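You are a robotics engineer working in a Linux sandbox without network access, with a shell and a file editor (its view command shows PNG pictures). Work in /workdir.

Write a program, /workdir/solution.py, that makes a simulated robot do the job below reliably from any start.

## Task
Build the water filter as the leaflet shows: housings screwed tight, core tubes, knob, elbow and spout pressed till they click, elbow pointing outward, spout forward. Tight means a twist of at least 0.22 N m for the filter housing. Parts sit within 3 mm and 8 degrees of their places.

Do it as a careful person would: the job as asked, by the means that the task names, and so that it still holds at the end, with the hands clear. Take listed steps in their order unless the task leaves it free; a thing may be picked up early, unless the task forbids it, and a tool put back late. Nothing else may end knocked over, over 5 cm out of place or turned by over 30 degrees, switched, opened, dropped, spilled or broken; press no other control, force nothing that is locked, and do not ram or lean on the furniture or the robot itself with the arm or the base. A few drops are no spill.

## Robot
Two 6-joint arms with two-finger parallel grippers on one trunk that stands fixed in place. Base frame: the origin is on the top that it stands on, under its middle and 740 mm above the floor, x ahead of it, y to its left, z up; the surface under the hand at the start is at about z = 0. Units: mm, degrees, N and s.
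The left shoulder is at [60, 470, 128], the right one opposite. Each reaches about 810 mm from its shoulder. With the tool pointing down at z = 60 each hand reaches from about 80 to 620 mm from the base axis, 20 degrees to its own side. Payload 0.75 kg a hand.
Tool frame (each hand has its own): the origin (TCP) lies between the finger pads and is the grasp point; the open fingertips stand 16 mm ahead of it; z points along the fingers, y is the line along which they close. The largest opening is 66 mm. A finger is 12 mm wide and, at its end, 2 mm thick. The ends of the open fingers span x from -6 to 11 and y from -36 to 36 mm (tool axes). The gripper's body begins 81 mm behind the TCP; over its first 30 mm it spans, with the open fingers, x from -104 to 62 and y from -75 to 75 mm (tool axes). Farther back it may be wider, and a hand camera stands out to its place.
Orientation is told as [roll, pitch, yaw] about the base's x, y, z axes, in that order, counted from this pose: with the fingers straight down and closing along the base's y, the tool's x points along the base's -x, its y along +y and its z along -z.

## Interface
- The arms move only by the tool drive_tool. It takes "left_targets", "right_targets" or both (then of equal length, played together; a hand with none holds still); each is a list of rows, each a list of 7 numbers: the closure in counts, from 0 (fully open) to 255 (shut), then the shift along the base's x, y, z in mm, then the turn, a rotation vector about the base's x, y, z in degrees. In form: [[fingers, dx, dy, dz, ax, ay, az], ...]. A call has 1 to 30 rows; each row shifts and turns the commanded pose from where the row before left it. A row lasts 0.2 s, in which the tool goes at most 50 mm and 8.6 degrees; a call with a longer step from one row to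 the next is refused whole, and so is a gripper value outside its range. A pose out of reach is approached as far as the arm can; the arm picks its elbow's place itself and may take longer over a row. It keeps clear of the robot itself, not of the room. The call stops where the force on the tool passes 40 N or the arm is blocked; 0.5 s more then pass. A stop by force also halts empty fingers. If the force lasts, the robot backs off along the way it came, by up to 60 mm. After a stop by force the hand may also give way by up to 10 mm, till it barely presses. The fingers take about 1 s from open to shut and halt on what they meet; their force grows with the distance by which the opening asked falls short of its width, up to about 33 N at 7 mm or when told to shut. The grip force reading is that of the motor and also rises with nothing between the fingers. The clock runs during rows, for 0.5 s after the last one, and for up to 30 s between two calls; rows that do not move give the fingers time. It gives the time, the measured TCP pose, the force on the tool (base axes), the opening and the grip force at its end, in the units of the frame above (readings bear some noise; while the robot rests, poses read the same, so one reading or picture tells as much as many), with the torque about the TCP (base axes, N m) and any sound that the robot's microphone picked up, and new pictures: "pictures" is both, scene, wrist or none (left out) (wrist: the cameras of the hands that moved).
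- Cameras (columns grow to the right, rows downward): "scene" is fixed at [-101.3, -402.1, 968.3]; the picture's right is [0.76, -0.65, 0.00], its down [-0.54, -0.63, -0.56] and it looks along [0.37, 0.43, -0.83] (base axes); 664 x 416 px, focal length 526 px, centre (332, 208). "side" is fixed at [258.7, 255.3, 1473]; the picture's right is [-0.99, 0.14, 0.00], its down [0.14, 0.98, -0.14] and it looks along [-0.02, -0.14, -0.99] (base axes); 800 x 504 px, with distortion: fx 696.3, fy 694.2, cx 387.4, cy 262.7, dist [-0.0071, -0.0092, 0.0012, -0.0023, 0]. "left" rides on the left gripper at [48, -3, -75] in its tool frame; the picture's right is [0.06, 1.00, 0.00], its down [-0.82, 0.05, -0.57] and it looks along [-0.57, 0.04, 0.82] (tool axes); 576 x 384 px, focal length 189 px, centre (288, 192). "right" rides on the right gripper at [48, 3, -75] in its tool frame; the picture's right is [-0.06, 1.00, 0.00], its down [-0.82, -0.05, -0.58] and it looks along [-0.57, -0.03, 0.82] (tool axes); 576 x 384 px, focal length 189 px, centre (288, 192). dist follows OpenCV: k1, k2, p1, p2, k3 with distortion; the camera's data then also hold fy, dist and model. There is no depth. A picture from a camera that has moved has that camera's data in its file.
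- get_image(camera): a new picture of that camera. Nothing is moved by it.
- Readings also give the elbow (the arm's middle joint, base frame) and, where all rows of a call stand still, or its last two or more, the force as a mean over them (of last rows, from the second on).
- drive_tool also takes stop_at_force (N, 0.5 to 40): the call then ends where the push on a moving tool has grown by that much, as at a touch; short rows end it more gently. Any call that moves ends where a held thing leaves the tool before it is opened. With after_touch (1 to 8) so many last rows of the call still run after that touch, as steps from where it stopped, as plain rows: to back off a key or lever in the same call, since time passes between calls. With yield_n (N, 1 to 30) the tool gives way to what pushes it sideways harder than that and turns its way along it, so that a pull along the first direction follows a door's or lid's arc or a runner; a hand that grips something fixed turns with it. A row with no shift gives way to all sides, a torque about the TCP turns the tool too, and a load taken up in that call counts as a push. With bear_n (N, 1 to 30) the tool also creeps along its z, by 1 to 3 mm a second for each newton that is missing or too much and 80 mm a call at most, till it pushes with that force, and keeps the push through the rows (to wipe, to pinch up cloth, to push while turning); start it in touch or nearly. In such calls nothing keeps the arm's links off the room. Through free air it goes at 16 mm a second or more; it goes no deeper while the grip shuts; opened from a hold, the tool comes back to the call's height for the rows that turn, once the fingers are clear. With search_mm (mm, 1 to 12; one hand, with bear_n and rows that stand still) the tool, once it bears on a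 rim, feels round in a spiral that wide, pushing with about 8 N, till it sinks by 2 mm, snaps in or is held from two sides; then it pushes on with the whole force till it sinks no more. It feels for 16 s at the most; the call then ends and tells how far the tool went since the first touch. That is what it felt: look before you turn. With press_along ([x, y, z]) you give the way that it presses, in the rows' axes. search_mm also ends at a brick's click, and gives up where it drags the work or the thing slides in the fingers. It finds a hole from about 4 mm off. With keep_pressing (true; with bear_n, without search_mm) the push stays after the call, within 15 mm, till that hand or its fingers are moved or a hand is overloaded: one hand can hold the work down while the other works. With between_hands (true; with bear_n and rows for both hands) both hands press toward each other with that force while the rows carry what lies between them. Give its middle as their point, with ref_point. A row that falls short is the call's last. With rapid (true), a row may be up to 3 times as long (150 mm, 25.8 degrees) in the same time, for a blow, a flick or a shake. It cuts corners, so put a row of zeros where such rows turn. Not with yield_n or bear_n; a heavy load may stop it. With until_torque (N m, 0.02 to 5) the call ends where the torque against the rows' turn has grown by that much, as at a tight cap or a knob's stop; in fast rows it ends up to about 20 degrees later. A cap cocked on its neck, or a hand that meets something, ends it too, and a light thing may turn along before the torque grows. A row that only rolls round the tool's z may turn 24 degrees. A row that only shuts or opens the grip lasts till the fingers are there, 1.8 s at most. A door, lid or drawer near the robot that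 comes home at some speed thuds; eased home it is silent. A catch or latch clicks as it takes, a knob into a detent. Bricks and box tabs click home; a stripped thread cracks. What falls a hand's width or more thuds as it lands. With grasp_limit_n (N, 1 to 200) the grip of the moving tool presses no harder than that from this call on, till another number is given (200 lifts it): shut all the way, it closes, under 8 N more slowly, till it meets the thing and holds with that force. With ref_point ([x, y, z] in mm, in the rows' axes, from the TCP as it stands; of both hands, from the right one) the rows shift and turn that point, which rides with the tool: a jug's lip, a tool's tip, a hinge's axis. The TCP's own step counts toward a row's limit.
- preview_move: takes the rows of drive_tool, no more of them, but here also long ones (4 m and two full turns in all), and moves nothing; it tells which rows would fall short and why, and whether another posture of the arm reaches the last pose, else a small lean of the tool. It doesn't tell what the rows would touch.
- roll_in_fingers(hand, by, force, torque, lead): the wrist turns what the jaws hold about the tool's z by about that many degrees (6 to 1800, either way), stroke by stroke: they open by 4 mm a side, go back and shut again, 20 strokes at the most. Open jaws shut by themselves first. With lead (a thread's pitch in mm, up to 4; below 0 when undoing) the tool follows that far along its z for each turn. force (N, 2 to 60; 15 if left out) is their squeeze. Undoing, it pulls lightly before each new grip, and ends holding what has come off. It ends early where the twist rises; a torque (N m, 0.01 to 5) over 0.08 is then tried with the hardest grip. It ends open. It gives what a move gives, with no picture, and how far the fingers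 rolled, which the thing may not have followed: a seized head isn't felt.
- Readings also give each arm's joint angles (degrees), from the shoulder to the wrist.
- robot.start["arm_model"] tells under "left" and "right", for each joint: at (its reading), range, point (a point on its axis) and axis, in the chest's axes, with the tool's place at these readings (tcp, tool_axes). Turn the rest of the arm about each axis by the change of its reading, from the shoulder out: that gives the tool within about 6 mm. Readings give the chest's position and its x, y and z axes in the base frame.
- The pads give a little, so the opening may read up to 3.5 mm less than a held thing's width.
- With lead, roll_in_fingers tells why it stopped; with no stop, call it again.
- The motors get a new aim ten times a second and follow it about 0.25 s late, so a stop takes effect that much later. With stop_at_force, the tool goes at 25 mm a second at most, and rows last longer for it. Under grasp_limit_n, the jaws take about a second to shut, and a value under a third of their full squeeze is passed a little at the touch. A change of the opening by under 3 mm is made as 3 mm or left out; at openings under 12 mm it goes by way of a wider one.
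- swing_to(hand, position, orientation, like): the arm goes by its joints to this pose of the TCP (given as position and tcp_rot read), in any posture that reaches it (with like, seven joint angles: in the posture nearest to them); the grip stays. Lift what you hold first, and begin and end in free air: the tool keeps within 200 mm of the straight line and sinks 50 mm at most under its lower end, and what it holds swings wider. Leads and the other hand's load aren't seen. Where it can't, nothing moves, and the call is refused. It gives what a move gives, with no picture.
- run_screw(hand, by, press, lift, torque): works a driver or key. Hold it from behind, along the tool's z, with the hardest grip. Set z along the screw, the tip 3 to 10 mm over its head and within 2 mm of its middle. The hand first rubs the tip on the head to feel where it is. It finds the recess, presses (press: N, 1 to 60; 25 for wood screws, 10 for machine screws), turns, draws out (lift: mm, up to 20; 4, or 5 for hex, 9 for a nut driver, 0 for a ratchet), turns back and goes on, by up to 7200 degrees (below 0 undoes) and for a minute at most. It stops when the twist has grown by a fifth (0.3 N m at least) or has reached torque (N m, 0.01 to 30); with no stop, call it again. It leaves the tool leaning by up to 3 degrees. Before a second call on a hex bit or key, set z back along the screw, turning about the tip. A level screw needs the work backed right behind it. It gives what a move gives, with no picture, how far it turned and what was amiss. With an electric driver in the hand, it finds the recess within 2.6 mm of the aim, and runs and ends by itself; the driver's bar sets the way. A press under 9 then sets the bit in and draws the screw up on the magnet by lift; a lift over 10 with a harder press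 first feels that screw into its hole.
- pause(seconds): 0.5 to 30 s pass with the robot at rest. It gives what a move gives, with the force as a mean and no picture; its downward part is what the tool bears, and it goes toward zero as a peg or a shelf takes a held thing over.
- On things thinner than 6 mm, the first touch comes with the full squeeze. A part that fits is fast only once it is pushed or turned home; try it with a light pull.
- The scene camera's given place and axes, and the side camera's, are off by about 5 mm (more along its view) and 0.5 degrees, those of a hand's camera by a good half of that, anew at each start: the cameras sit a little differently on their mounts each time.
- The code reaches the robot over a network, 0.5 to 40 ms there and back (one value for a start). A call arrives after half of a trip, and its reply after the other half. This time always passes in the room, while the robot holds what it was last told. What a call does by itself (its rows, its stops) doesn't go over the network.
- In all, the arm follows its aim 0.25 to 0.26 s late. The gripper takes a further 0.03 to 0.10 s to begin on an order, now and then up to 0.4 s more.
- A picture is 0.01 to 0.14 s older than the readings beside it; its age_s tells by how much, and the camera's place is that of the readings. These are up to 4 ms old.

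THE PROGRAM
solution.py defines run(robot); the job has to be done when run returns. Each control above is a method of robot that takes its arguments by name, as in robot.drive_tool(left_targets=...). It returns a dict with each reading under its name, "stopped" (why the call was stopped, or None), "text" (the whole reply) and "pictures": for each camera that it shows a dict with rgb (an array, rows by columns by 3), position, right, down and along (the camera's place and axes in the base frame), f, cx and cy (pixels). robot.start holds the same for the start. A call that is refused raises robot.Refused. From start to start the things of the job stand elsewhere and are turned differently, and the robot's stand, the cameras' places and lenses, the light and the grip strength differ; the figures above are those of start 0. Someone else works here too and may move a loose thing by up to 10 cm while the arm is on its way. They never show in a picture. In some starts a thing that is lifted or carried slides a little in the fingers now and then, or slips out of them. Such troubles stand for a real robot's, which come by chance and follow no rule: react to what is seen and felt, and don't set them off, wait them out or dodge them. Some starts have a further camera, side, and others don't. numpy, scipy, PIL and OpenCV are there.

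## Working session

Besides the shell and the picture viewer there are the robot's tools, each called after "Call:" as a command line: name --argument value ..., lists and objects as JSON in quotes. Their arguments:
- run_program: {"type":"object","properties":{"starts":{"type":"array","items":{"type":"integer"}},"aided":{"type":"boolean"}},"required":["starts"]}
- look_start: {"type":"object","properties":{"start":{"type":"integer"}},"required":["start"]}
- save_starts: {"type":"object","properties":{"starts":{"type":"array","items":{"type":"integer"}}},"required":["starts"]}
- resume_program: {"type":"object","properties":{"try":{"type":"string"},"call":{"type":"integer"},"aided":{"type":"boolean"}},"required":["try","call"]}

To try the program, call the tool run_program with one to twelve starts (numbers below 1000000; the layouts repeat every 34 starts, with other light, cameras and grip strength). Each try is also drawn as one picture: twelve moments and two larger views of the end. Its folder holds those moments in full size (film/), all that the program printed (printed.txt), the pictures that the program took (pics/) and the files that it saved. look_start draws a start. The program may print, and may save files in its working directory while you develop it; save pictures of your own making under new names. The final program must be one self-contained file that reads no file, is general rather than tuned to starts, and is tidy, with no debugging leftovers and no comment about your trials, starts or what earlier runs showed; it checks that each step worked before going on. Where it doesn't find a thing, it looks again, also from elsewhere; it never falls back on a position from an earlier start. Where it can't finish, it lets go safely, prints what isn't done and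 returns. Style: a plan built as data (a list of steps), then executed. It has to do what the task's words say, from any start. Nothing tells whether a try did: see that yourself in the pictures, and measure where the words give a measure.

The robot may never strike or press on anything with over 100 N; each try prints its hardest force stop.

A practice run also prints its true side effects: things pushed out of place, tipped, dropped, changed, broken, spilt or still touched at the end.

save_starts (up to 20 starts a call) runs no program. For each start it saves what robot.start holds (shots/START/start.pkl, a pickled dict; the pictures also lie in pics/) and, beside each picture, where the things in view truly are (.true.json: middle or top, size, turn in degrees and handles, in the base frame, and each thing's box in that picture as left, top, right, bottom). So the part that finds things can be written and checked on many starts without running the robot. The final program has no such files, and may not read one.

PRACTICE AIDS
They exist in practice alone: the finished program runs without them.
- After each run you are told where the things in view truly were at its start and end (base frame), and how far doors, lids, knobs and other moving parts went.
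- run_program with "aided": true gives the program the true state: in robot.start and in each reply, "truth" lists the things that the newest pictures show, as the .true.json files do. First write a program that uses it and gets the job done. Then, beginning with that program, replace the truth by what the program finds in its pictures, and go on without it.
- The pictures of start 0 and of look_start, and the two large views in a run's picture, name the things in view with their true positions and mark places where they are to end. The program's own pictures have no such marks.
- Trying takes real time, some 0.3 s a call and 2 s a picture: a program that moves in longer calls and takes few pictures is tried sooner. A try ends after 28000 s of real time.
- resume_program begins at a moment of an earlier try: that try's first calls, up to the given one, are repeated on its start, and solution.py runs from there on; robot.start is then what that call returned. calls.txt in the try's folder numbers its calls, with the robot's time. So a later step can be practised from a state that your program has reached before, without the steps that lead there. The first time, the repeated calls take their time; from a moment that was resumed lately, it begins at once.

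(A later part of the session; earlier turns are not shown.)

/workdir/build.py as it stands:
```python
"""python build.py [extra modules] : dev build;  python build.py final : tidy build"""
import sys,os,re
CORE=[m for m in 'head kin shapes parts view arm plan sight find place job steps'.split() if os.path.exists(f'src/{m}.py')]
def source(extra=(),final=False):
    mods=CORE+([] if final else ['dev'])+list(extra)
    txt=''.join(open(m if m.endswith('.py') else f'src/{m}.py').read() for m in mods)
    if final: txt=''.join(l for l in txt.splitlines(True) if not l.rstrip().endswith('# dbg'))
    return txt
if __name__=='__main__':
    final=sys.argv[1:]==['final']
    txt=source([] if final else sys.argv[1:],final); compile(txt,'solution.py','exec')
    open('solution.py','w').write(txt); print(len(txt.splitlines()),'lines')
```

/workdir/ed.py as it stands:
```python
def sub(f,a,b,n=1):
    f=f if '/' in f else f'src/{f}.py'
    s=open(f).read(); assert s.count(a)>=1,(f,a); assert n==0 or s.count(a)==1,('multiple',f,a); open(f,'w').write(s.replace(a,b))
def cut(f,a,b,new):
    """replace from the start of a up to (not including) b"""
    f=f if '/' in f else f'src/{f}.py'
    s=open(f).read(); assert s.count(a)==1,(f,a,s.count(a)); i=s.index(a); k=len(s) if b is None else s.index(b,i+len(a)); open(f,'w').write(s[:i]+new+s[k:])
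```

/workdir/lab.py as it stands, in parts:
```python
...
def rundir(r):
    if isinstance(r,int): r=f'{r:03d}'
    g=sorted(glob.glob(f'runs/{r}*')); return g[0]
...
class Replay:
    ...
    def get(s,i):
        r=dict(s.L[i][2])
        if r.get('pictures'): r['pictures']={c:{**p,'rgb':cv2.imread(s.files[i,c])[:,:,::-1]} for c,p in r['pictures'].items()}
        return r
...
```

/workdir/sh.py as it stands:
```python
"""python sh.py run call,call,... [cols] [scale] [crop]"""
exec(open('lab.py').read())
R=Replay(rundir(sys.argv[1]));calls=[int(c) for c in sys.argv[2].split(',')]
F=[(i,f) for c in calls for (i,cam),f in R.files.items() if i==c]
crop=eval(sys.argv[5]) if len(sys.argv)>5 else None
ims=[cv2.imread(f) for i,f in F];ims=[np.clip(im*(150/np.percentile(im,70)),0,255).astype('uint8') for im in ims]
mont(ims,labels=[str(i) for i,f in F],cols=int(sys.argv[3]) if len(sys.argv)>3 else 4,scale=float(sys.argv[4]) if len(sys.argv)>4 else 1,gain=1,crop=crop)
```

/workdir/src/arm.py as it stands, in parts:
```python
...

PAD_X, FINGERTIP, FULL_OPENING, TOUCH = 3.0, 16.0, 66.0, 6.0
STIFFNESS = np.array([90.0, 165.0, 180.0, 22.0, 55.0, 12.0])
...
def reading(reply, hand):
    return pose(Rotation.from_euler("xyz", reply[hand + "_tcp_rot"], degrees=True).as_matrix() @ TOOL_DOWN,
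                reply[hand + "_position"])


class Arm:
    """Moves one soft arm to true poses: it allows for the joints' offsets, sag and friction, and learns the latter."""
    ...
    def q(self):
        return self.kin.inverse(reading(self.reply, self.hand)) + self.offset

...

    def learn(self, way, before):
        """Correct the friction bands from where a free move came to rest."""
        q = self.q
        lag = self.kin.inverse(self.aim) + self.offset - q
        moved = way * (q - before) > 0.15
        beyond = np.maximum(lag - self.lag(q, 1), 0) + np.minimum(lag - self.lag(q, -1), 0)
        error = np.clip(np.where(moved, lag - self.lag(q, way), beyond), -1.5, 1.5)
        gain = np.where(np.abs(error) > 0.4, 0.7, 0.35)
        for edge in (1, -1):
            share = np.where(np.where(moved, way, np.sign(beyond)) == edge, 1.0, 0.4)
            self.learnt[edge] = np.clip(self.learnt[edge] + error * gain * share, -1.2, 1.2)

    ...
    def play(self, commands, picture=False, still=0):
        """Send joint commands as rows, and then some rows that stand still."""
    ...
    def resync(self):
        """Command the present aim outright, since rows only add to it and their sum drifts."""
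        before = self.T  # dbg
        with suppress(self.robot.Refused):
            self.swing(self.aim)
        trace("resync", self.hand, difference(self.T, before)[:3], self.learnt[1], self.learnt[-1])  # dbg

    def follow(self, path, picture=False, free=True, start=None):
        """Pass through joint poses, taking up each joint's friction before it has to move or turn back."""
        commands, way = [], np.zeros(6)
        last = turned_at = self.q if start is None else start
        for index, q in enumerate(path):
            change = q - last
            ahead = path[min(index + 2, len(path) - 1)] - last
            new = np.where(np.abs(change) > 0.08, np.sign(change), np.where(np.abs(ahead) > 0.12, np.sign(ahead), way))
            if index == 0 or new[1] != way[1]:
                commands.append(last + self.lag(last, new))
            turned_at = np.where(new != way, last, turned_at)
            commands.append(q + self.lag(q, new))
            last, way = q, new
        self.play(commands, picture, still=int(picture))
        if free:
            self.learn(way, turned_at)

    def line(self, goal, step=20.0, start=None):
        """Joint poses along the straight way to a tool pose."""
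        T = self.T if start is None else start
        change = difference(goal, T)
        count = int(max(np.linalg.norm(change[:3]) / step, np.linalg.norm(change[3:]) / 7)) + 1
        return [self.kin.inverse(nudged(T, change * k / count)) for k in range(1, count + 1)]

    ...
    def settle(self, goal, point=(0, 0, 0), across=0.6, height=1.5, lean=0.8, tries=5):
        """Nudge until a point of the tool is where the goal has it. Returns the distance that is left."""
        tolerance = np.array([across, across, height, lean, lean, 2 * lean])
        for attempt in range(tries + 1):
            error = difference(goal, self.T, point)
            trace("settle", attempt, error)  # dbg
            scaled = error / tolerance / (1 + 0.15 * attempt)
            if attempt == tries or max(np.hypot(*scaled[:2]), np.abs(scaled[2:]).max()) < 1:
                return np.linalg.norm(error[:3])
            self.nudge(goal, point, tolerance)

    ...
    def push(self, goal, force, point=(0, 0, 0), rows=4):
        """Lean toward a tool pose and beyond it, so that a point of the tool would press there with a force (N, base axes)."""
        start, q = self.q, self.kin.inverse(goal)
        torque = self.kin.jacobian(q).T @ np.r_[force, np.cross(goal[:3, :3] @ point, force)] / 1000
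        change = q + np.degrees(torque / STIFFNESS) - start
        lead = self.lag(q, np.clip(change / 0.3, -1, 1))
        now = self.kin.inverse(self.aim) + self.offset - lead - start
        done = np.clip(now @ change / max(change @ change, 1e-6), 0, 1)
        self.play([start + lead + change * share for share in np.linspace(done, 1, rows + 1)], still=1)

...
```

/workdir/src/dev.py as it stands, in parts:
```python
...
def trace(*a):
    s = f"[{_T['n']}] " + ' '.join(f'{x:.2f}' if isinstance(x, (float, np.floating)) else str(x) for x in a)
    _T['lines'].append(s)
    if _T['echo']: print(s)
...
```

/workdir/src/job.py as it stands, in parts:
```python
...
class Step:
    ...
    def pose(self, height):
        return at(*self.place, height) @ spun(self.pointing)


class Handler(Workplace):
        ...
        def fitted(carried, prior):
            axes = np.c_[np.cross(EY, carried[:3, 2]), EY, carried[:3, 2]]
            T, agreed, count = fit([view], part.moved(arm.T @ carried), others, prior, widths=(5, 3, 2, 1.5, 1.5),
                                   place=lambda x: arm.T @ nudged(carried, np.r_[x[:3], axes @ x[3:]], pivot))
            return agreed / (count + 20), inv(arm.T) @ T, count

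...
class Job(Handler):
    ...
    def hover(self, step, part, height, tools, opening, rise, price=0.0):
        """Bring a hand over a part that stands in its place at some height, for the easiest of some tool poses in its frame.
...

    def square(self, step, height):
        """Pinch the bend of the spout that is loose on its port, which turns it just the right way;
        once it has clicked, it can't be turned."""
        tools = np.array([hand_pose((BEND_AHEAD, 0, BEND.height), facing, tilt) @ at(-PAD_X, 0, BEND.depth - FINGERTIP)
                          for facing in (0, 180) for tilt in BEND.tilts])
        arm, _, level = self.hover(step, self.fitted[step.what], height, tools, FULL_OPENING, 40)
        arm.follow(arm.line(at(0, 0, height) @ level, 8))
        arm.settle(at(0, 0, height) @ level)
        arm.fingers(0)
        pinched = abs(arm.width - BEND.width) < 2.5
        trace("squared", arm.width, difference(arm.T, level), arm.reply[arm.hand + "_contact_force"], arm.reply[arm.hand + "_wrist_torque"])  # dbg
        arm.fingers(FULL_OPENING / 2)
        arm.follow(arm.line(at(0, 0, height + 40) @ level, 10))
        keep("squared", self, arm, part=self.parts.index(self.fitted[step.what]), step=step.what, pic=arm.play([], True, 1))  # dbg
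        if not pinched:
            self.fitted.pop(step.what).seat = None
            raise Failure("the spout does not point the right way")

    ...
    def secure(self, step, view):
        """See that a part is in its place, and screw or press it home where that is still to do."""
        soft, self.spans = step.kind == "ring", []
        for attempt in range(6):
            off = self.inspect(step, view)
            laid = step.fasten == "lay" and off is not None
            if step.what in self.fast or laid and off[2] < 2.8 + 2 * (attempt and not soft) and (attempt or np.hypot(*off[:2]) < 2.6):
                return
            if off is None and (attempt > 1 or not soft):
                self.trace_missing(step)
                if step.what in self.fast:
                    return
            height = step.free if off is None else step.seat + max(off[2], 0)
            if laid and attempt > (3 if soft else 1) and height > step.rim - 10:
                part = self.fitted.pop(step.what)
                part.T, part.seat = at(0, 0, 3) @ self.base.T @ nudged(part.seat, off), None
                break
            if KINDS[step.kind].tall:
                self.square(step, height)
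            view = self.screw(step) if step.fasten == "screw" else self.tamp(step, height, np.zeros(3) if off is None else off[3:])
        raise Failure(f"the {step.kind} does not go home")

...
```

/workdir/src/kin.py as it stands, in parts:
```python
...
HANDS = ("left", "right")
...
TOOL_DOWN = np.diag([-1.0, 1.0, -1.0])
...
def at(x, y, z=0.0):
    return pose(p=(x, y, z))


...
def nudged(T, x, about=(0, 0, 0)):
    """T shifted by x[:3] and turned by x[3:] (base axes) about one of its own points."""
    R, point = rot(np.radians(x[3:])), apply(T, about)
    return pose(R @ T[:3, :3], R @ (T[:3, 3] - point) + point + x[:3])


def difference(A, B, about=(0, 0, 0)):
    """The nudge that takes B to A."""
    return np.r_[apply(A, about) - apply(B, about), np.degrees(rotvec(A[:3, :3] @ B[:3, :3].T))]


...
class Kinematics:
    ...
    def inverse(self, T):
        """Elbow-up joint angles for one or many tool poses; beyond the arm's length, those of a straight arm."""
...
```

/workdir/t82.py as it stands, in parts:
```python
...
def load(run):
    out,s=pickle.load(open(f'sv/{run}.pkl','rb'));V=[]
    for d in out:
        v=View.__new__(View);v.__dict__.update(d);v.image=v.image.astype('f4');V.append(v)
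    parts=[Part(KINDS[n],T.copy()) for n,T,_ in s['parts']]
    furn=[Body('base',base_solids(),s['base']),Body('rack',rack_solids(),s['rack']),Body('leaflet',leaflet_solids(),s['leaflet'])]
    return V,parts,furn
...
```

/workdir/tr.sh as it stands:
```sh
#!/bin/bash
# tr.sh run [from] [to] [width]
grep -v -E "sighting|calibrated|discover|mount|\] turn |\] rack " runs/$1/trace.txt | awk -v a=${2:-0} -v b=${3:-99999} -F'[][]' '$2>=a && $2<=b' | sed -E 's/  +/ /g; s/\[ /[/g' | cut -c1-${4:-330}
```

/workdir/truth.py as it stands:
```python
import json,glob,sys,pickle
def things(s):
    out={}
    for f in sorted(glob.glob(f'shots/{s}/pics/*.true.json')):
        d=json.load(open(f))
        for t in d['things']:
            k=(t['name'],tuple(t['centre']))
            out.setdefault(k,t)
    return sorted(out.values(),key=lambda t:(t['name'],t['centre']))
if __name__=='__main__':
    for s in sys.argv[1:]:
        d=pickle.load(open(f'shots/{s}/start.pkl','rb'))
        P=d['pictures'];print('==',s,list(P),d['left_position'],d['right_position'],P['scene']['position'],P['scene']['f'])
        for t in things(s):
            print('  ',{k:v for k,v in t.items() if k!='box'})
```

```bash
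cd /workdir && ./tr.sh 027_start31 306 411 190 | grep -v "\] base\|settle" | head -70; grep -n "see_turn\|squared\|TROUBLE.*spout" runs/026_start37/trace.txt | cut -c1-200;  python - <<'E'
exec(open('/workdir/lab.py').read())
R=Replay(rundir('027_start31'));print([i for i,c in R.files if 300<i<412])
E
```

```text
[306] resync left [-1.21 1.1 1.42] [-0.15 -0.56 1.2 -0.25 -0.47 -0.21] [-0.11 -0.77 1.2 -0.19 -1.08 -0.42]
[306] choose spout left 14.34 70 60 19 [518.65 460.52 27.04] [0. 0. 1. 480. 180. 0.]
[306] route 67 18 182 0
[307] confirm spout 0.69 [-0.26 -1.7 -3.04 3.86 -2.05 0.08] [0.69 0.66] leans
[308] confirm spout 0.71 [-0.84 -1.55 0.15 -2.94 -0.28 -0.05] [0.71 0.67] leans
[311] gripped 8.80 33.00 [1.13 0.05 0.59 -0.45 -0.12 0.37]
[312] held spout 8.80 SLID 0.51 [-0.18 -0.51 0.67 -0.22 -0.16 0.38] 0.72 [-6.03 -0.56 3.61 0. 2.08 -0.01]
[312] route 52 18 203 0
[314] held spout 8.80 0.56 [0.09 0.16 -0.02 0.03 -0.05 -0.06] 0.54 [-1.06 -0.24 1.21 -0.13 1.62 0.27]
[316] sink [0.74 -0.31 6.08 -0.15 -0.21 -0.27] [-10.4, 3.3, 3.7]
[317] sink [-0. -0.44 6. -0.16 0.14 -0.29] [-7.2, 2.5, 6.6]
[318] sink [0.49 -0.97 5.94 -0.35 0.23 -0.28] [-16.3, 4.2, 8.2]
[318] stood [0.49 -0.97 0.94 -0.35 0.23 -0.28]
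[320] opened [0. 0.11 0.1 ]
[322] see_turn 0.59 0.48 25.45 [2.26 8.12 0.01]
[322] choose spout left 2.49 11 30 4 [480.42 178.97 0. ] None
[323] confirm spout 0.52 [0.15 -0.01 -0.27 0.2 0.26 0. ] [0.52 0.51] 
[324] confirm spout 0.73 [0.78 0.79 0.59 -0. 0.53 0. ] [0.73 0.73] 
[326] gripped 33.70 33.10 [0.32 -0.55 -0.93 -0.58 0.21 0.21]
[327] held spout 33.70 0.61 [0.83 -0.02 -1. -0.1 0.66 0.06] 0.62 [1.21 0.13 -1.58 -0.24 1.28 0.13]
[329] held spout 33.70 0.67 [0.55 0.15 -0.7 -0.16 0.68 0.1 ] 0.66 [0.36 0.18 0.12 -0.19 -1.79 0.11]
[331] sink [0.13 0.23 7.89 0.24 -0.1 0.03] [5.1, -5.7, 1.6]
[332] sink [0.47 -0.5 6.3 -0.15 -0.37 0. ] [9.6, -10.9, 5.4]
[333] sink [0.38 -0.11 5.49 0.12 -0.12 0.49] [1.0, -1.8, 3.4]
[334] sink [0.06 0.84 1.65 0.59 -0.1 0.24] [-10.8, 10.9, 0.2]
[335] sink [0.45 0.37 0.66 0.38 -0.28 0.1 ] [6.7, -9.4, 0.3]
[335] enter spout [0.45 0.37 52.16 0.38 -0.28 0.1 ]
[337] opened [0.19 0.2 -0.11]
[338] FITTED spout 0.76 [0.42 -0.26 0.93 0.41 -0.42 1.47] [0.76 0.72]
[338] hover right 0.51 12
[344] squared 9.00 [0.53 -0.79 48.46 -0.33 0.16 -0.33] [1.7, 3.3, 0.5] [0.12, 0.08, 0.09]
[347] hover right 3.19 22
[347] route 231 16 264 0
[354] sink [0.37 0.63 10.83 0.58 0.33 -0.69] [-8.9, -9.9, 8.8]
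[355] sink [1.31 1.56 10.9 0.95 -0.04 -1.09] [13.1, 14.0, 12.4]
[356] pressed 6 [2.02 -0.68 57.58 -0.71 -0.6 -0.39] [-8.1, -7.6, 14.6] 
[357] pressed 6 [2.36 -0.51 57.37 -0.57 -0.7 -0.69] [-2.3, -1.8, 21.1] 
[358] pressed 10 [2.37 -1.71 56.73 -0.96 -0.79 -0.75] [2.7, 6.7, 29.0] 
[359] TOLD stopped in row 3 (right hand): the force on the tool passed its limit at 40 N (the readings are from after the stop); the commanded pose is now the measured one
[359] pressed inf [2.46 -1.46 57.18 -0.87 -1.1 -1. ] [5.0, 5.4, 2.7] 
[359] tamped spout [2.46 -1.46 57.18 -0.87 -1.1 -1. ]
[361] FITTED spout 0.74 [-0.49 -1.16 -1.62 1.2 -0.44 0.27] [0.74 0.53]
[361] hover right 0.51 12
[370] squared 0.00 [0.35 1.09 65.15 0.02 0.05 -0.82] [6.0, 16.4, 4.7] [-0.33, 0.08, -0.12]
[373] TROUBLE spout the spout does not point the right way
[376] resync right [-0.47 3.51 -27.87] [0.08 -0.12 1.2 -0.05 -1.2 1.2 ] [-0.18 -1.2 1.2 0.17 -1.2 1.2 ]
[377] see_turn 0.50 0.47 1.64 [-0.46 0.54 0.04]
[378] see_turn 0.58 0.40 1.22 [-0.65 0.65 0.34]
[378] choose spout right 6.51 33 30 22 [325.41 -22.72 49.5 ] None
[379] confirm spout 0.82 [-0.16 0.31 0.73 0.18 -0.15 -0. ] [0.82 0.82] 
[380] confirm spout 0.68 [-0.81 0.57 -0.81 -0.5 -0.17 -0. ] [0.68 0.68] 
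[382] gripped 8.80 33.00 [-0.11 0.27 2.44 0.31 0.13 1.45]
[383] held spout 8.80 0.56 [0.13 -0.25 -0.29 -0.1 0.02 0.06] 0.55 [-0.67 -0.2 -1.16 -0.23 2.15 0.13]
[384] held spout 8.80 0.58 [-0.39 -0.03 0.37 -0.11 1.02 0.06] 0.65 [-0.82 -0.04 -0.63 -0.01 2.69 0. ]
[388] sink [0.29 -0.17 6.94 0.2 -0.25 -0.58] [-0.3, 0.4, 3.5]
[389] sink [-0.06 -0.19 4.14 0.27 -0.31 -0.24] [2.9, 2.4, 4.7]
[390] sink [0.14 -0.09 3.34 0.27 -0.31 -0.24] [2.9, 3.2, 5.9]
[391] sink [-0.79 -0.12 0.34 0.21 -0.26 0.2 ] [-4.5, -3.3, 1.3]
[391] enter spout [-0.79 -0.12 51.84 0.21 -0.26 0.2 ]
[393] opened [-0.7 -0.69 0.01]
[394] FITTED spout 0.71 [0.09 -0.22 1.05 0.98 -2.32 -3.03] [0.61 0.71]
[394] hover right 0.51 12
[397] squared 9.00 [0.07 0.58 47.68 -0.15 0.15 -0.44] [-2.8, -10.9, -0.4] [0.32, -0.12, 0.13]
[400] hover left 5.77 4
[404] sink [-0.01 -0.26 4.87 0.26 -0.14 -0.25] [5.6, -4.7, 3.0]
[405] sink [1. -1.27 4.72 -0.17 -0.28 0.16] [7.7, -7.4, 5.7]
[406] sink [1.08 -1.64 4.75 -0.48 -0.4 0.31] [5.5, -4.8, 6.6]
[407] pressed 6 [1.25 0.21 52.16 0.12 -0.57 0.01] [0.3, -2.3, 14.1] 
[408] TOLD heard: snap
[408] pressed 10 [0.73 0.05 51.73 0.24 -0.75 -0.55] [1.9, -6.0, 22.7] heard: snap
740:[728] see_turn 0.42 0.28 15.63 [ 2.23 -0.34 -0.01]
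766:[749] squared 0.00 [ 0.4   0.25 57.57  0.78 -0.6  -0.1 ] [5.8, 8.9, 0.6] [-0.26, 0.09, -0.01]
767:[752] TROUBLE spout the spout does not point the right way
769:[756] see_turn 0.77 0.44 -1.94 [-6.76 -6.    0.12]
792:[774] squared 9.00 [-0.07  0.61 48.18 -0.26 -0.07 -0.21] [-1.7, -2.1, 4.0] [-0.18, -0.12, -0.02]
[305, 307, 308, 312, 314, 321, 322, 323, 324, 327, 329, 338, 340, 347, 349, 361, 363, 373, 377, 378, 379, 380, 383, 384, 394, 395, 400, 402, 410]
```

```bash
cd /workdir && ./tr.sh 027_start31 338 373 190 | grep "settle\|base\|route"; ./tr.sh 026_start37 738 752 190 | grep "settle\|base\|route\|hover\|FITT"; python sh.py 027_start31 338,340,347,349,361,363,373,402 4 0.8
```

```text
[338] base 145 170 [-0.18 -0.51 0.2 0.34 -0.09 -0.05]
[340] base 240 269 [-0.23 -0.11 -0.71 -0.14 0.19 -0.33]
[341] settle 0 [0.18 0.68 0.66 0.24 -0.26 0.39]
[342] settle 1 [0.05 -1.43 -1.34 -0.15 -0.23 -0.16]
[343] settle 2 [-0.24 0.39 1.87 0.24 -0.16 0.3 ]
[347] route 231 16 264 0
[349] base 377 475 [1.07 -0.11 -0.13 -0.2 -0.41 -0.17]
[350] settle 0 [-1.04 -1.39 -4.41 -0.38 0.13 0.03]
[351] settle 1 [-0.9 -0.75 -4.82 -0.8 0.29 0.29]
[352] settle 2 [-0.65 0.01 -4.82 -0.58 0.15 0.24]
[353] settle 3 [-1.08 -0.42 -4.72 -0.65 0.19 0.39]
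[361] base 436 532 [0.38 0.12 0.66 -0.12 -0.3 0.02]
[363] base 246 273 [-1.58 0.07 -0.91 -0.25 0.16 0.15]
[364] settle 0 [-0.75 -1.18 -10.26 0.7 -0.2 0.21]
[365] settle 1 [-0.34 -0.59 -14.45 0.34 -0.18 0.76]
[366] settle 2 [-0.53 -0.6 -16.45 0.26 -0.17 1.01]
[367] settle 3 [-0.74 -1.4 -17.74 0.08 -0.06 1.04]
[368] settle 4 [-0.34 -0.79 -15.45 0.16 -0.17 0.88]
[369] settle 5 [-0.03 -0.8 -17.05 0.07 -0.16 0.94]
[738] settle 1 [-0.77 0.2 0.06 0.04 0.29 -0.04]
[744] base 174 222 [0.21 -0.2 1.93 0.44 -0.33 -0.21]
[744] FITTED spout 0.62 [1.08 0.84 4.6 1.54 -2.97 3.88] [0.62 0.62]
[744] hover right 0.06 9
[745] base 272 282 [-2.64 0.19 0.65 -0.49 0.1 0.58]
[746] settle 0 [0.7 -0.23 0.49 0.01 -0.3 0.2 ]
[747] settle 1 [0.9 -0.14 1.29 0.02 -0.3 0.1 ]
[748] settle 2 [-0.1 -0.25 -1.65 -0.41 0.35 0.1 ]
```

View /workdir/v/a.png

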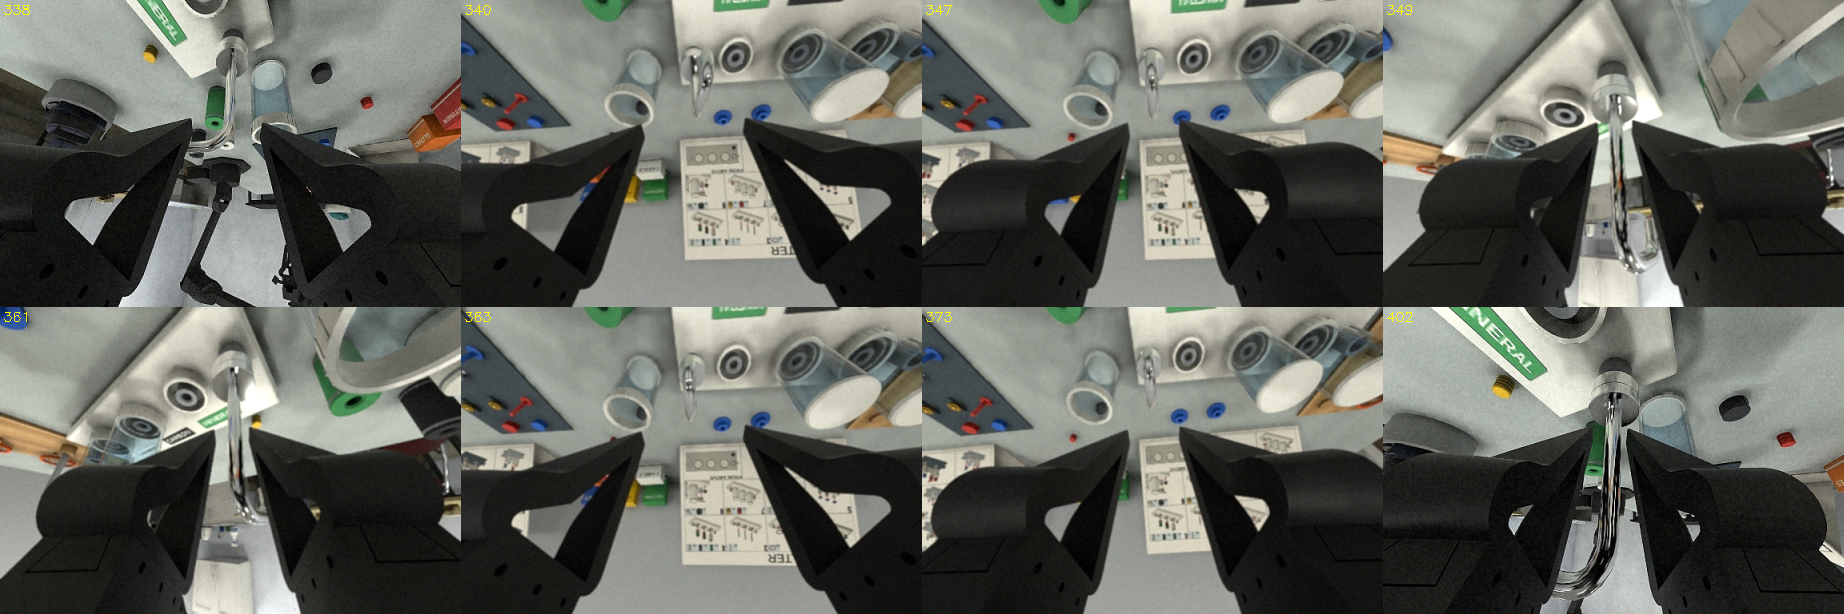

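```bash
cd /workdir && cat t77.py; python t77.py 027_start31 356 377 right; python - <<'E'
import pickle
L=pickle.load(open('/workdir/runs/027_start31/log.pkl','rb'))
for i in (359,360,361): print(i,L[i][2]['text'][:900],'\n')
E
```

```text
import pickle,sys,numpy as np
np.set_printoptions(precision=1,suppress=True,linewidth=200)
L=pickle.load(open(f'runs/{sys.argv[1]}/log.pkl','rb'));h=sys.argv[4]
for i in range(int(sys.argv[2]),int(sys.argv[3])+1):
    n,k,r,t=L[i];rows=np.array(k.get(h+'_targets',[[0]*7]))
    print(i,n[:5],len(rows),rows[:,1:].sum(0),np.array(r[h+'_position']),np.array(r[h+'_joint angles']),r[h+'_contact_force'],r[h+'_width'],[l[:90] for l in r['text'].split('\n') if not l.startswith(("left","right","chest","t:","stops so","picture"))])
356 drive 6 [  1.1  -3.4 -18.   -3.4   0.1   1.3] [330.3 -24.4  87.5] [  48.7   39.2    0.    62.1   27.3   84.8 -101.8] [-8.1, -7.6, 14.6] 21.8 []
357 drive 6 [ 0.7 -3.3 -7.1 -0.3  0.2 -0.4] [330.6 -24.3  87.3] [  48.7   39.     0.    62.4   27.2   84.4 -101.7] [-2.3, -1.8, 21.1] 21.6 []
358 drive 6 [ 0.2 -4.3 -9.6 -1.5 -0.   0.3] [330.6 -25.4  86.7] [  48.7   39.     0.    62.4   27.    84.5 -101.4] [2.7, 6.7, 29.0] 21.1 []
359 drive 6 [  1.4  -3.8 -10.1  -1.3  -0.3   0.1] [330.6 -25.2  87.2] [  48.8   38.7    0.    62.8   26.8   84.  -101.3] [5.0, 5.4, 2.7] 21.8 ['stopped in row 3 (right hand): the force on the tool passed its limit at 40 N (the reading']
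360 drive 1 [ 1.3  1.6  9.3  1.  -0.8  0. ] [330.5 -24.9  87.6] [  48.8   38.7    0.    62.8   26.8   84.1 -101.3] [-2.2, -1.6, -4.4] 22.0 []
361 drive 6 [-0.3  0.5 45.8  2.   0.2  0.6] [330.6 -22.8 127.6] [  48.5   37.3    0.    57.9   27.9   89.4 -100.2] [-2.3, -0.7, -6.8] 22.0 []
362 drive 30 [ -38.5    3.    89.1  -18.9  -24.4 -146.8] [296.3 -14.7 220.1] [ 70.4  28.1   0.   53.8 -20.3  92.7  70.8] [8.7, 21.6, 7.8] 66.0 []
363 drive 1 [0. 0. 0. 0. 0. 0.] [296.2 -14.8 220.1] [ 70.4  28.    0.   54.  -20.3  92.5  70.8] [7.9, 21.5, 7.0] 66.0 []
364 drive 7 [  0.8  -0.5 -36.7   1.3  -0.2  -0.5] [295.5 -17.  184.4] [ 70.3  25.9   0.   64.2 -20.4  83.8  74.3] [6.9, 20.8, 4.1] 66.0 []
365 drive 2 [-0.5 -0.6  4.7  0.4  0.  -0.4] [295.1 -17.6 188.6] [ 70.3  25.7   0.   63.9 -20.4  84.2  74.7] [8.0, 19.0, 4.8] 66.0 []
366 drive 2 [-0.2 -0.  -0.  -0.   0.1 -0.1] [295.3 -17.6 190.6] [ 70.3  25.7   0.   63.6 -20.4  84.5  74.8] [6.0, 19.8, 4.8] 66.0 []
367 drive 2 [ 0.1 -0.2 -0.   0.   0.  -0. ] [295.5 -16.8 191.9] [ 70.3  25.7   0.   63.4 -20.4  84.5  74.8] [5.1, 17.6, 4.4] 66.0 []
368 drive 2 [-0.1 -0.   0.  -0.  -0.  -0.1] [295.1 -17.4 189.6] [ 70.4  25.6   0.   63.8 -20.4  84.3  74.9] [7.6, 19.9, 4.4] 66.0 []
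369 drive 2 [ 0.4  0.   0.1  0.  -0.1  0.1] [294.8 -17.4 191.2] [ 70.4  25.5   0.   63.7 -20.3  84.3  74.9] [5.6, 18.7, 5.0] 66.0 []
370 drive 2 [0. 0. 0. 0. 0. 0.] [295.1 -17.1 189.8] [ 70.3  25.5   0.   64.  -20.3  83.9  74.9] [6.0, 16.4, 4.7] 0.0 []
371 drive 2 [0. 0. 0. 0. 0. 0.] [295.2 -17.1 189.9] [ 70.3  25.4   0.   64.1 -20.3  83.9  74.9] [5.9, 17.0, 4.2] 33.0 []
372 drive 4 [ 0.  -0.8 44.5  0.5 -0.4  0.4] [295. -18. 238.] [ 70.3  25.4   0.   55.  -20.3  91.4  71.9] [-3.8, -7.0, -8.4] 33.0 []
373 drive 1 [0. 0. 0. 0. 0. 0.] [295.  -18.1 238.5] [ 70.3  25.4   0.   54.9 -20.3  91.5  71.9] [-3.4, -7.4, -7.9] 33.0 []
374 drive 1 [ 1.   2.3  7.9 -0.6  0.2 -0.7] [295.7 -17.8 257. ] [ 70.3  26.1   0.   50.3 -20.5  94.7  71.3] [-5.6, -19.6, -10.2] 33.0 []
375 drive 5 [ 2.4  3.4 36.9 -0.7  0.1 -0.6] [298.5 -14.  293.8] [ 70.3  34.3   0.   28.7 -22.  108.2  66.3] [-7.1, -21.0, -12.8] 33.0 []
376 swing 1 [0 0 0 0 0 0] [298.1 -10.4 265.9] [ 70.3  31.4   0.   39.4 -20.9 101.5  69.7] [7.8, 25.0, 11.1] 33.0 []
377 drive 11 [  7.7 -14.6   0.7  -5.3   4.9  61.8] [306.4 -25.3 268.1] [61.6 23.2  0.  51.  -1.6 92.2  4.4] [9.9, 21.0, 10.2] 66.0 []
359 t: 785.0
left_position: [284.7, 502.5, 293.5]
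left_tcp_rot: [0.9, 0.8, 0.5]
left_contact_force: [-1.0, 0.4, -0.5]
left_wrist_torque: [-0.1, 0.06, -0.01]
left_width: 43.8
left_gripper_force: 0.1
left_joint angles: [-7.3, -23.2, 0.0, 100.4, -1.0, 103.4, -7.1]
left_elbow: [-2.9, 462.2, 427.0]
right_position: [330.6, -25.2, 87.2]
right_tcp_rot: [1.2, -27.1, 145.6]
right_contact_force: [5.0, 5.4, 2.7]
right_wrist_torque: [-0.48, 0.04, 0.21]
right_width: 21.8
right_gripper_force: 0.0
right_joint angles: [48.8, 38.7, 0.0, 62.8, 26.8, 84.0, -101.3]
right_elbow: [213.9, -294.0, 325.0]
right joints allow a turn about the tool's z of: [270.0, -70.0]
chest position: [-0.1, 0.0, 128.1]
chest axes: [[1.0, 0.0, 0.0001], [0.0, 1.0, 0.0], [-0.0001, 0.0, 1.0]]
stops so far: 1, the hardest at 40 N
stopped in row 3 (right hand): the force on the tool passed its limit at 40 N (the readings are from after the 

360 t: 785.8
left_position: [284.7, 502.5, 293.5]
left_tcp_rot: [0.9, 0.8, 0.5]
left_contact_force: [-0.4, 0.5, 0.9]
left_wrist_torque: [-0.07, 0.07, -0.03]
left_width: 43.8
left_gripper_force: 0.0
left_joint angles: [-7.3, -23.2, 0.0, 100.4, -1.0, 103.4, -7.1]
left_elbow: [-2.9, 462.2, 427.0]
right_position: [330.5, -24.9, 87.6]
right_tcp_rot: [1.2, -27.1, 145.6]
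right_contact_force: [-2.2, -1.6, -4.4]
right_wrist_torque: [0.03, -0.23, -0.09]
right_width: 22.0
right_gripper_force: 0.0
right_joint angles: [48.8, 38.7, 0.0, 62.8, 26.8, 84.1, -101.3]
right_elbow: [213.9, -294.0, 325.0]
right joints allow a turn about the tool's z of: [270.0, -70.0]
chest position: [-0.1, 0.0, 128.1]
chest axes: [[1.0, 0.0, 0.0], [0.0, 1.0, 0.0], [0.0, 0.0, 1.0]]
stops so far: 1, the hardest at 40 N 

361 t: 787.5
left_position: [284.7, 502.5, 293.5]
left_tcp_rot: [0.9, 0.8, 0.5]
left_contact_force: [0.3, -0.4, -0.6]
left_wrist_torque: [-0.09, 0.07, -0.01]
left_width: 43.8
left_gripper_force: 0.1
left_joint angles: [-7.3, -23.2, 0.0, 100.4, -1.0, 103.4, -7.1]
left_elbow: [-2.9, 462.2, 427.0]
right_position: [330.6, -22.8, 127.6]
right_tcp_rot: [-0.2, -28.2, 147.3]
right_contact_force: [-2.3, -0.7, -6.8]
right_wrist_torque: [0.2, -0.34, -0.13]
right_width: 22.0
right_gripper_force: 0.0
right_joint angles: [48.5, 37.3, 0.0, 57.9, 27.9, 89.4, -100.2]
right_elbow: [212.1, -297.9, 330.9]
right joints allow a turn about the tool's z of: [270.0, -70.0]
chest position: [-0.1, 0.0, 128.1]
chest axes: [[1.0, 0.0, 0.0], [0.0, 1.0, 0.0], [0.0, 0.0, 1.0]]
stops so far: 1, the hardest at 40 N 
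```

```bash
cd /workdir && cat > t84.py <<'E'
exec(open('lab.py').read())
d=rundir(sys.argv[1]);a,b=int(sys.argv[2]),int(sys.argv[3]);h=sys.argv[4]
R=Replay(d);arm=Arm(R,h)
for i,(n,k,r,t) in enumerate(R.L):
    if i==0 or 'refused' in r or n in('preview_move','get_image'): continue
    if n=='swing_to' and k['hand']==h: arm.aim=pose(Rotation.from_euler('xyz',k['orientation'],degrees=True).as_matrix()@TOOL_DOWN,k['position'])
    elif h+'_targets' in k:
        for row in k[h+'_targets']: arm.aim=nudged(arm.aim,np.array(row[1:]))
    else: continue
    arm.reply=r
    if "commanded pose is now the measured one" in r["text"]: arm.aim=reading(r,h)
    if a<=i<=b: print(i,n[:5],len(k.get(h+'_targets',[])),difference(arm.aim,reading(r,h)).round(1),(arm.kin.inverse(arm.aim)-arm.q).round(1),arm.q.round(0),r[h+'_contact_force'])
E
python t84.py 027_start31 338 381 right | sed -E 's/  +/ /g; s/\[ /[/g'
```

```text
340 drive 21 [-0.1 4.7 6.2 1.2 -0.7 0.1] [0.3 0.1 -1.2 -0.3 -0.2 0.3] [70. 25. 60. -20. 88. 72.] [-5.7, -16.3, -5.4]
341 drive 7 [-0. 2. 2.3 0.6 -0.6 0.4] [0.2 -0.2 0.1 -0.4 -0.6 0. ] [70. 25. 67. -20. 81. 75.] [2.0, 1.7, 5.5]
342 drive 2 [2.1 0.4 15.6 1.8 -0.9 -0.1] [-0.1 -1.3 -0.7 -0.3 -0. -0. ] [70. 25. 67. -20. 81. 75.] [-1.5, 0.3, -1.9]
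343 drive 2 [1.4 -0.7 12.9 1.4 -0.7 -0.1] [-0.1 -1.3 -0.3 -0.2 -0. 0. ] [70. 25. 68. -20. 81. 75.] [3.4, 12.0, 4.2]
344 drive 2 [1.1 -0.3 13. 1.5 -0.7 -0.1] [-0.1 -1.3 -0.3 -0.2 -0.1 0. ] [70. 25. 68. -20. 81. 75.] [1.7, 3.3, 0.5]
345 drive 2 [1. -0.2 13. 1.5 -0.6 -0.1] [-0.1 -1.2 -0.3 -0.1 -0.1 -0. ] [70. 25. 68. -21. 81. 75.] [1.9, 3.5, 1.4]
346 drive 7 [0.9 1. 6.9 0.7 -0.3 0.2] [-0. -0.2 -1. -0.1 0.3 -0.3] [70. 25. 60. -20. 88. 73.] [-5.9, -17.9, -7.7]
347 drive 1 [0.9 1. 6.5 0.8 -0.3 -0.1] [-0. -0.2 -0.8 -0. 0.1 -0. ] [70. 25. 59. -20. 88. 72.] [-6.4, -17.3, -6.8]
348 drive 30 [-1.2 -2. 25.3 2.4 -1.8 0. ] [-0.1 -2.9 0.2 0.2 -0.2 -0.3] [48. 38. 49. 28. 97. -96.] [17.4, 19.7, 4.3]
349 drive 5 [1. 1.4 3.2 0.8 -0.4 0.1] [-0. -0.3 -0.1 0.2 -0.3 -0.4] [48. 39. 61. 28. 86. -102.] [2.0, 1.3, 5.7]
350 drive 3 [-1.8 1.7 -0.5 0.4 -0.3 0.3] [0.3 -0.2 0.4 0.1 -0.6 -0.4] [49. 39. 62. 28. 85. -103.] [9.2, 7.7, 12.7]
351 drive 2 [0. 0.6 6.2 0.6 -0.7 0.2] [0.1 -0.8 0.2 -0.1 -0.2 -0.2] [48. 39. 63. 29. 84. -103.] [11.0, 11.6, 10.5]
352 drive 2 [-0.2 0.4 -1.2 0. 0.2 0.2] [0. 0.3 -0.2 0.1 0.1 -0.2] [48. 39. 63. 28. 84. -103.] [-9.2, -10.3, 4.8]
353 drive 2 [-0.1 0.9 -4.3 0. 0.3 0.4] [-0. 0.7 -0.3 0.2 0. -0.5] [48. 39. 63. 28. 84. -103.] [-1.7, -2.7, 9.1]
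354 drive 2 [-0.5 -0.2 -5.9 -0.4 0.3 0.5] [0. 0.7 -0.2 -0.1 0.1 -0.5] [48. 39. 63. 29. 84. -102.] [-8.9, -9.9, 8.8]
355 drive 2 [-0.6 -0.7 2. 0.5 -0.4 0.4] [-0. -0.6 0.6 0. -0.4 -0.7] [48. 39. 63. 29. 83. -102.] [13.1, 14.0, 12.4]
356 drive 6 [-0.2 -2.4 -14.4 -1.3 0.3 1.1] [0.1 1.5 0. -0.7 0.1 -0.9] [49. 39. 62. 27. 85. -102.] [-8.1, -7.6, 14.6]
357 drive 6 [0.2 -5.8 -21.3 -1.7 0.6 1. ] [-0.2 1.7 1. -0.8 -0.4 -1.3] [49. 39. 62. 27. 84. -102.] [-2.3, -1.8, 21.1]
358 drive 6 [0.4 -9.1 -30.3 -2.9 0.7 1.4] [-0.2 2.5 1.2 -1.5 -0.4 -1.5] [49. 39. 63. 27. 84. -101.] [2.7, 6.7, 29.0]
359 drive 6 [0. 0. 0. 0. 0. 0.] [0. 0. 0. 0. 0. 0.] [49. 39. 63. 27. 84. -101.] [5.0, 5.4, 2.7]
360 drive 1 [1.4 1.3 8.9 1. -0.8 0. ] [-0. -0.9 -0.2 0.1 -0.2 -0.2] [49. 39. 63. 27. 84. -101.] [-2.2, -1.6, -4.4]
361 drive 6 [1.1 -0.2 14.7 1.4 -0.8 -0.5] [-0.2 -1.6 0. 0.3 -0.1 0.2] [49. 37. 58. 28. 89. -100.] [-2.3, -0.7, -6.8]
362 drive 30 [-3.2 -5.3 11.2 4. -1.4 0.1] [0.1 -4.9 6. 0. -5.1 1.9] [70. 28. 54. -20. 93. 71.] [8.7, 21.6, 7.8]
363 drive 1 [-3.1 -5.2 11.2 3.9 -1.3 0. ] [0.1 -4.7 5.7 0.1 -4.8 1.9] [70. 28. 54. -20. 92. 71.] [7.9, 21.5, 7.0]
364 drive 7 [-1.6 -3.5 10.2 4.1 -1.2 -0.3] [-0. -4. 4.7 -0. -4.6 2. ] [70. 26. 64. -20. 84. 74.] [6.9, 20.8, 4.1]
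365 drive 2 [-1.7 -3.5 10.7 4.2 -1.2 -0.2] [-0.1 -4. 4.6 0. -4.6 1.9] [70. 26. 64. -20. 84. 75.] [8.0, 19.0, 4.8]
366 drive 2 [-2.1 -3.5 8.7 4. -1.1 -0.1] [-0. -4. 5. 0.1 -4.8 1.8] [70. 26. 64. -20. 85. 75.] [6.0, 19.8, 4.8]
367 drive 2 [-2.2 -4.5 7.3 3.8 -1. -0. ] [-0.1 -4.1 5.3 0.1 -4.9 1.8] [70. 26. 63. -20. 85. 75.] [5.1, 17.6, 4.4]
368 drive 2 [-1.9 -3.9 9.6 3.9 -1.1 -0.3] [-0. -3.9 4.7 0. -4.4 1.9] [70. 26. 64. -20. 84. 75.] [7.6, 19.9, 4.4]
369 drive 2 [-1.2 -3.9 8.1 3.8 -1.2 -0.1] [-0.1 -3.9 4.9 -0.1 -4.7 1.8] [70. 26. 64. -20. 84. 75.] [5.6, 18.7, 5.0]
370 drive 2 [-1.5 -4.2 9.5 3.7 -1.1 -0.2] [-0.1 -3.8 4.6 -0. -4.3 1.8] [70. 25. 64. -20. 84. 75.] [6.0, 16.4, 4.7]
371 drive 2 [-1.6 -4.2 9.4 3.6 -1.1 -0.3] [-0.1 -3.8 4.5 -0.1 -4.2 1.8] [70. 25. 64. -20. 84. 75.] [5.9, 17.0, 4.2]
372 drive 4 [-1.4 -4.2 5.8 3.2 -1. 0. ] [-0.1 -3.7 5.1 0.2 -4.5 1.6] [70. 25. 55. -20. 91. 72.] [-3.8, -7.0, -8.4]
373 drive 1 [-1.4 -4.1 5.3 3.2 -1. 0. ] [-0.1 -3.7 5.2 0.2 -4.6 1.6] [70. 25. 55. -20. 91. 72.] [-3.4, -7.4, -7.9]
374 drive 1 [-1.1 -2.1 -5.3 1.9 -0.5 -0.2] [-0. -2.7 5.5 0.2 -4.4 1.9] [70. 26. 50. -21. 95. 71.] [-5.6, -19.6, -10.2]
375 drive 5 [-1.5 -2.5 -5.2 2.2 -0.4 -0.3] [-0.1 -5.3 10.6 1. -6.8 3.2] [70. 34. 29. -22. 108. 66.] [-7.1, -21.0, -12.8]
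376 swing 0 [-1.1 -6.1 22.7 2.5 -1. 0.1] [-0.1 -2.6 0.2 -0.1 -0.3 -0.1] [70. 31. 39. -21. 102. 70.] [7.8, 25.0, 11.1]
377 drive 11 [-1.7 -5.7 21.2 2.3 -1.2 0. ] [-0.2 -2.4 0. 0.1 -0.2 -0.2] [62. 23. 51. -2. 92. 4.] [9.9, 21.0, 10.2]
378 drive 11 [-2.1 -1.4 7.1 0.9 -0.2 0.2] [-0.1 -0.9 0.2 0.4 -0.1 -0.2] [50. 23. 55. 21. 92. -65.] [1.1, 2.6, 2.6]
379 drive 8 [-0.8 -0.2 6.9 0.9 -0.5 -0.1] [-0. -1.1 0.6 0.2 -0.5 -0.1] [46. 41. 41. 29. 104. -96.] [-18.4, -16.7, -8.0]
380 drive 12 [-1.1 0.6 3.6 0.8 -0.2 -0. ] [0. -0.7 0.7 0.4 -0.6 -0.4] [49. 39. 62. 28. 85. -103.] [1.5, 2.1, 4.4]
381 drive 2 [0.7 0.2 14.9 1.3 -1.3 -0.4] [-0. -2. 0.6 -0.1 -0.5 0.2] [49. 39. 62. 28. 85. -102.] [12.2, 13.6, 4.0]
```

```bash
cd /workdir && cat > t85.py <<'E'
exec(open('lab.py').read())
tot=0
for d in sorted(glob.glob('runs/02[1567]*')):
  R=Replay(d)
  for h in HANDS:
    arm=Arm(R,h);was=False
    for i,(n,k,r,t) in enumerate(R.L):
        if i==0 or 'refused' in r or n in('preview_move','get_image'): continue
        path=[]
        if n=='swing_to' and k['hand']==h: arm.aim=pose(Rotation.from_euler('xyz',k['orientation'],degrees=True).as_matrix()@TOOL_DOWN,k['position'])
        elif h+'_targets' in k:
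            for row in k[h+'_targets']: arm.aim=nudged(arm.aim,np.array(row[1:]));path.append(arm.aim)
        else: continue
        arm.reply=r
        if "commanded pose is now the measured one" in r["text"]: arm.aim=reading(r,h)
        lag=arm.kin.inverse(arm.aim)-arm.q;bad=abs(lag[4])>1.8 or abs(lag[2])>2.8
        if len(path)>8: tot+=1
        if bad and not was and len(path)>6:
            Q=arm.kin.inverse(np.array(path));print(d[5:],i,h[0],len(path),lag.round(1),'min',Q.min(0).round(),'max',Q.max(0).round())
        was=bad
print(tot)
E
python t85.py | sed -E 's/  +/ /g; s/\[ /[/g' | tail -40
```

```text
021_start27 710 r 8 [1.1 -3.7 -2.9 -0. 2.6 -2.2] min [93. 47. 48. -64. 82. 100.] max [97. 50. 53. -63. 89. 106.]
021_start3 780 l 15 [0.9 -2.9 3.1 -2.9 -4.1 0.1] min [-92. -27. 94. -58. 32. -135.] max [-51. 5. 160. 17. 95. -88.]
021_start6 360 l 30 [-0.3 -1.6 2.1 0.2 -1.8 -0.7] min [-82. 33. 55. 4. 88. -92.] max [-82. 33. 56. 4. 89. 125.]
025_start24 9 l 11 [0.4 1. -3. -0. 1. -0.1] min [-75. -13. 52. -0. 97. -31.] max [-44. 26. 104. 0. 102. -0.]
025_start26 462 r 11 [-0. 1. -4.1 0.1 2. 0.5] min [43. -18. 41. -0. 96. 0.] max [69. 32. 107. 0. 104. 31.]
026_start67 573 r 19 [0. -4.1 3.1 -0.3 -1.6 -0.4] min [9. 36. 27. -3. 102. 27.] max [61. 55. 41. 11. 122. 46.]
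027_start31 362 r 30 [0.1 -4.9 6. 0. -5.1 1.9] min [49. 23. 31. -20. 88. -100.] max [70. 41. 60. 30. 109. 73.]
5928
```

```bash
cd /workdir && cat > e1.py <<'E'
from ed import *
sub('arm','''        self.play(commands, picture, still=int(picture))
        if free:
            self.learn(way, turned_at)
''','''        self.play(commands, picture, still=int(picture))
        if free and np.abs(self.lead() - self.lag(self.q, way)).max() > MOST_DRIFT:
            trace("DRIFT", self.lead() - self.lag(self.q, way))  # dbg
            self.resync()
            self.play([], picture, still=1)
        elif free:
            self.learn(way, turned_at)
''')
sub('arm','''    def learn(self, way, before):
        """Correct the friction bands from where a free move came to rest."""
        q = self.q
        lag = self.kin.inverse(self.aim) + self.offset - q
''','''    def lead(self):
        """How far each joint's command is ahead of the joint."""
        return self.kin.inverse(self.aim) + self.offset - self.q

    def learn(self, way, before):
        """Correct the friction bands from where a free move came to rest."""
        q, lag = self.q, self.lead()
''')
sub('arm','''        now = self.kin.inverse(self.aim) + self.offset - lead - start
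''','''        now = self.lead() - lead
''')
sub('arm','PAD_X, FINGERTIP, FULL_OPENING, TOUCH = 3.0, 16.0, 66.0, 6.0','PAD_X, FINGERTIP, FULL_OPENING, TOUCH, MOST_DRIFT = 3.0, 16.0, 66.0, 6.0, 2.6')
sub('job','''    def square(self, step, height):''','''    def square(self, step):''')
sub('job','''        arm, _, level = self.hover(step, self.fitted[step.what], height, tools, FULL_OPENING, 40)
        arm.follow(arm.line(at(0, 0, height) @ level, 8))
        arm.settle(at(0, 0, height) @ level)
''','''        arm, _, level = self.hover(step, self.fitted[step.what], step.free, tools, FULL_OPENING, 40)
        arm.follow(arm.line(at(0, 0, step.free) @ level, 8))
        arm.settle(at(0, 0, step.free) @ level)
''')
sub('job','arm.follow(arm.line(at(0, 0, height + 40) @ level, 10))','arm.follow(arm.line(at(0, 0, step.free + 40) @ level, 10))')
sub('job','self.square(step, height)','self.square(step)')
E
python e1.py; python build.py; ./tr.sh 026_start37 0 2000 170 | grep -B12 "keeps the fingers" | grep -v "\] base" | tail -14;  ./tr.sh 026_start52 0 2000 170 | grep -B12 "keeps the fingers" | grep -v "\] base"| tail -14; ./tr.sh 026_start32 0 2000 170 | grep -B8 "TROUBLE" | grep -v "\] base"| tail -22
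```

```text
2547 lines
[476] settle 0 [-2.54 -1.25 -1.24 -0.11 0.11 -0.03]
[477] settle 1 [-0.53 0.75 -0.45 -0.01 0.28 -0.13]
[480] roll 478.93 0.10 55.00 [-9.4, 14.9, 1.2]
[484] settle 0 [-2.54 0.85 -3.14 -0.11 0.11 -0.03]
[485] settle 1 [-1.64 0.65 0.07 -0.16 -0.2 -0.23]
[486] settle 2 [-1.74 0.85 0.47 -0.11 -0.12 -0.23]
[487] settle 3 [-0.84 0.95 0.47 0.01 -0.52 -0.23]
[490] roll 718.22 0.08 55.00 [-9.1, 13.6, 4.2]
[494] settle 0 [-2.84 -0.15 5.9 -0.79 -0.31 -0.24]
[495] settle 1 [-2.54 1.85 2.07 -0.2 -0.07 -0.33]
[496] settle 2 [-2.23 2.55 -3.95 0.34 0.09 -0.33]
[497] settle 3 [-2.23 4.15 -5.19 1.2 0.19 -0.33]
[497] TROUBLE carbon housing something keeps the fingers from the housing
[499] roll 478.60 0.10 54.50 [0.3, 2.0, 11.0]
[503] settle 0 [2.46 -2.47 2.87 0.41 -0.26 -0.03]
[504] settle 1 [1.27 0.3 3.16 0.56 -0.47 -0.22]
[505] settle 2 [-0.13 -1.04 -1.5 0.03 0.19 -0.24]
[508] roll 718.18 0.04 54.20 [0.3, 8.7, 16.0]
[512] settle 0 [-0.04 -2.53 -1.33 -0.15 0.2 0.15]
[513] settle 1 [-0.63 -0.46 1.1 0.23 0.06 0.07]
[516] roll 957.78 0.06 54.50 [0.9, 6.4, 17.7]
[520] settle 0 [1.35 -3.15 2.56 0.4 -0.26 -0.15]
[521] settle 1 [1.66 -1.87 3.09 0.4 -0.15 -0.32]
[522] settle 2 [1.48 -0.29 1.98 0.3 -0.14 -0.31]
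[523] settle 3 [-1.54 -2.88 -7.44 -0.64 0.47 -0.1 ]
[523] TROUBLE mineral housing something keeps the fingers from the housing
[447] roll 627.13 0.09 54.20 [4.5, -11.6, 9.4]
[448] roll 637.12 0.01 54.20 [-17.5, 28.5, -13.8]
[449] roll 647.15 0.06 54.20 [-16.9, 25.9, -12.4]
[450] roll 657.11 0.06 54.20 [-18.0, 29.3, -13.4]
[451] roll 667.16 0.09 54.20 [-18.8, 31.2, -13.3]
[452] roll 677.38 0.08 54.20 [-12.4, 19.0, -6.7]
[453] roll 687.20 0.05 54.20 [-15.8, 29.0, -13.7]
[454] TOLD stopped in row 4 (left hand): the force on the tool passed its limit at 40 N (the readings are from after the stop); the commanded pose is now the measured one
[454] TROUBLE carbon housing stopped in row 4 (left hand): the force on the tool passed its limit at 40 N (the readings are from after the stop); the commanded pose is no
```

```bash
cd /workdir && cat > e1.py <<'E'
from ed import *
sub('arm','''        for attempt in range(tries + 1):
            error = difference(goal, self.T, point)
            trace("settle", attempt, error)  # dbg
            scaled = error / tolerance / (1 + 0.15 * attempt)
            if attempt == tries or max(np.hypot(*scaled[:2]), np.abs(scaled[2:]).max()) < 1:
                return np.linalg.norm(error[:3])
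''','''        for attempt in itertools.count():
            error = difference(goal, self.T, point)
            trace("settle", attempt, error)  # dbg
            scaled, distance = error / tolerance / (1 + 0.15 * attempt), np.linalg.norm(error[:3])
            if attempt >= tries + 2 * (distance > 4) or max(np.hypot(*scaled[:2]), np.abs(scaled[2:]).max()) < 1:
                return distance
''')
E
python e1.py; python build.py
```

```text
2547 lines
```

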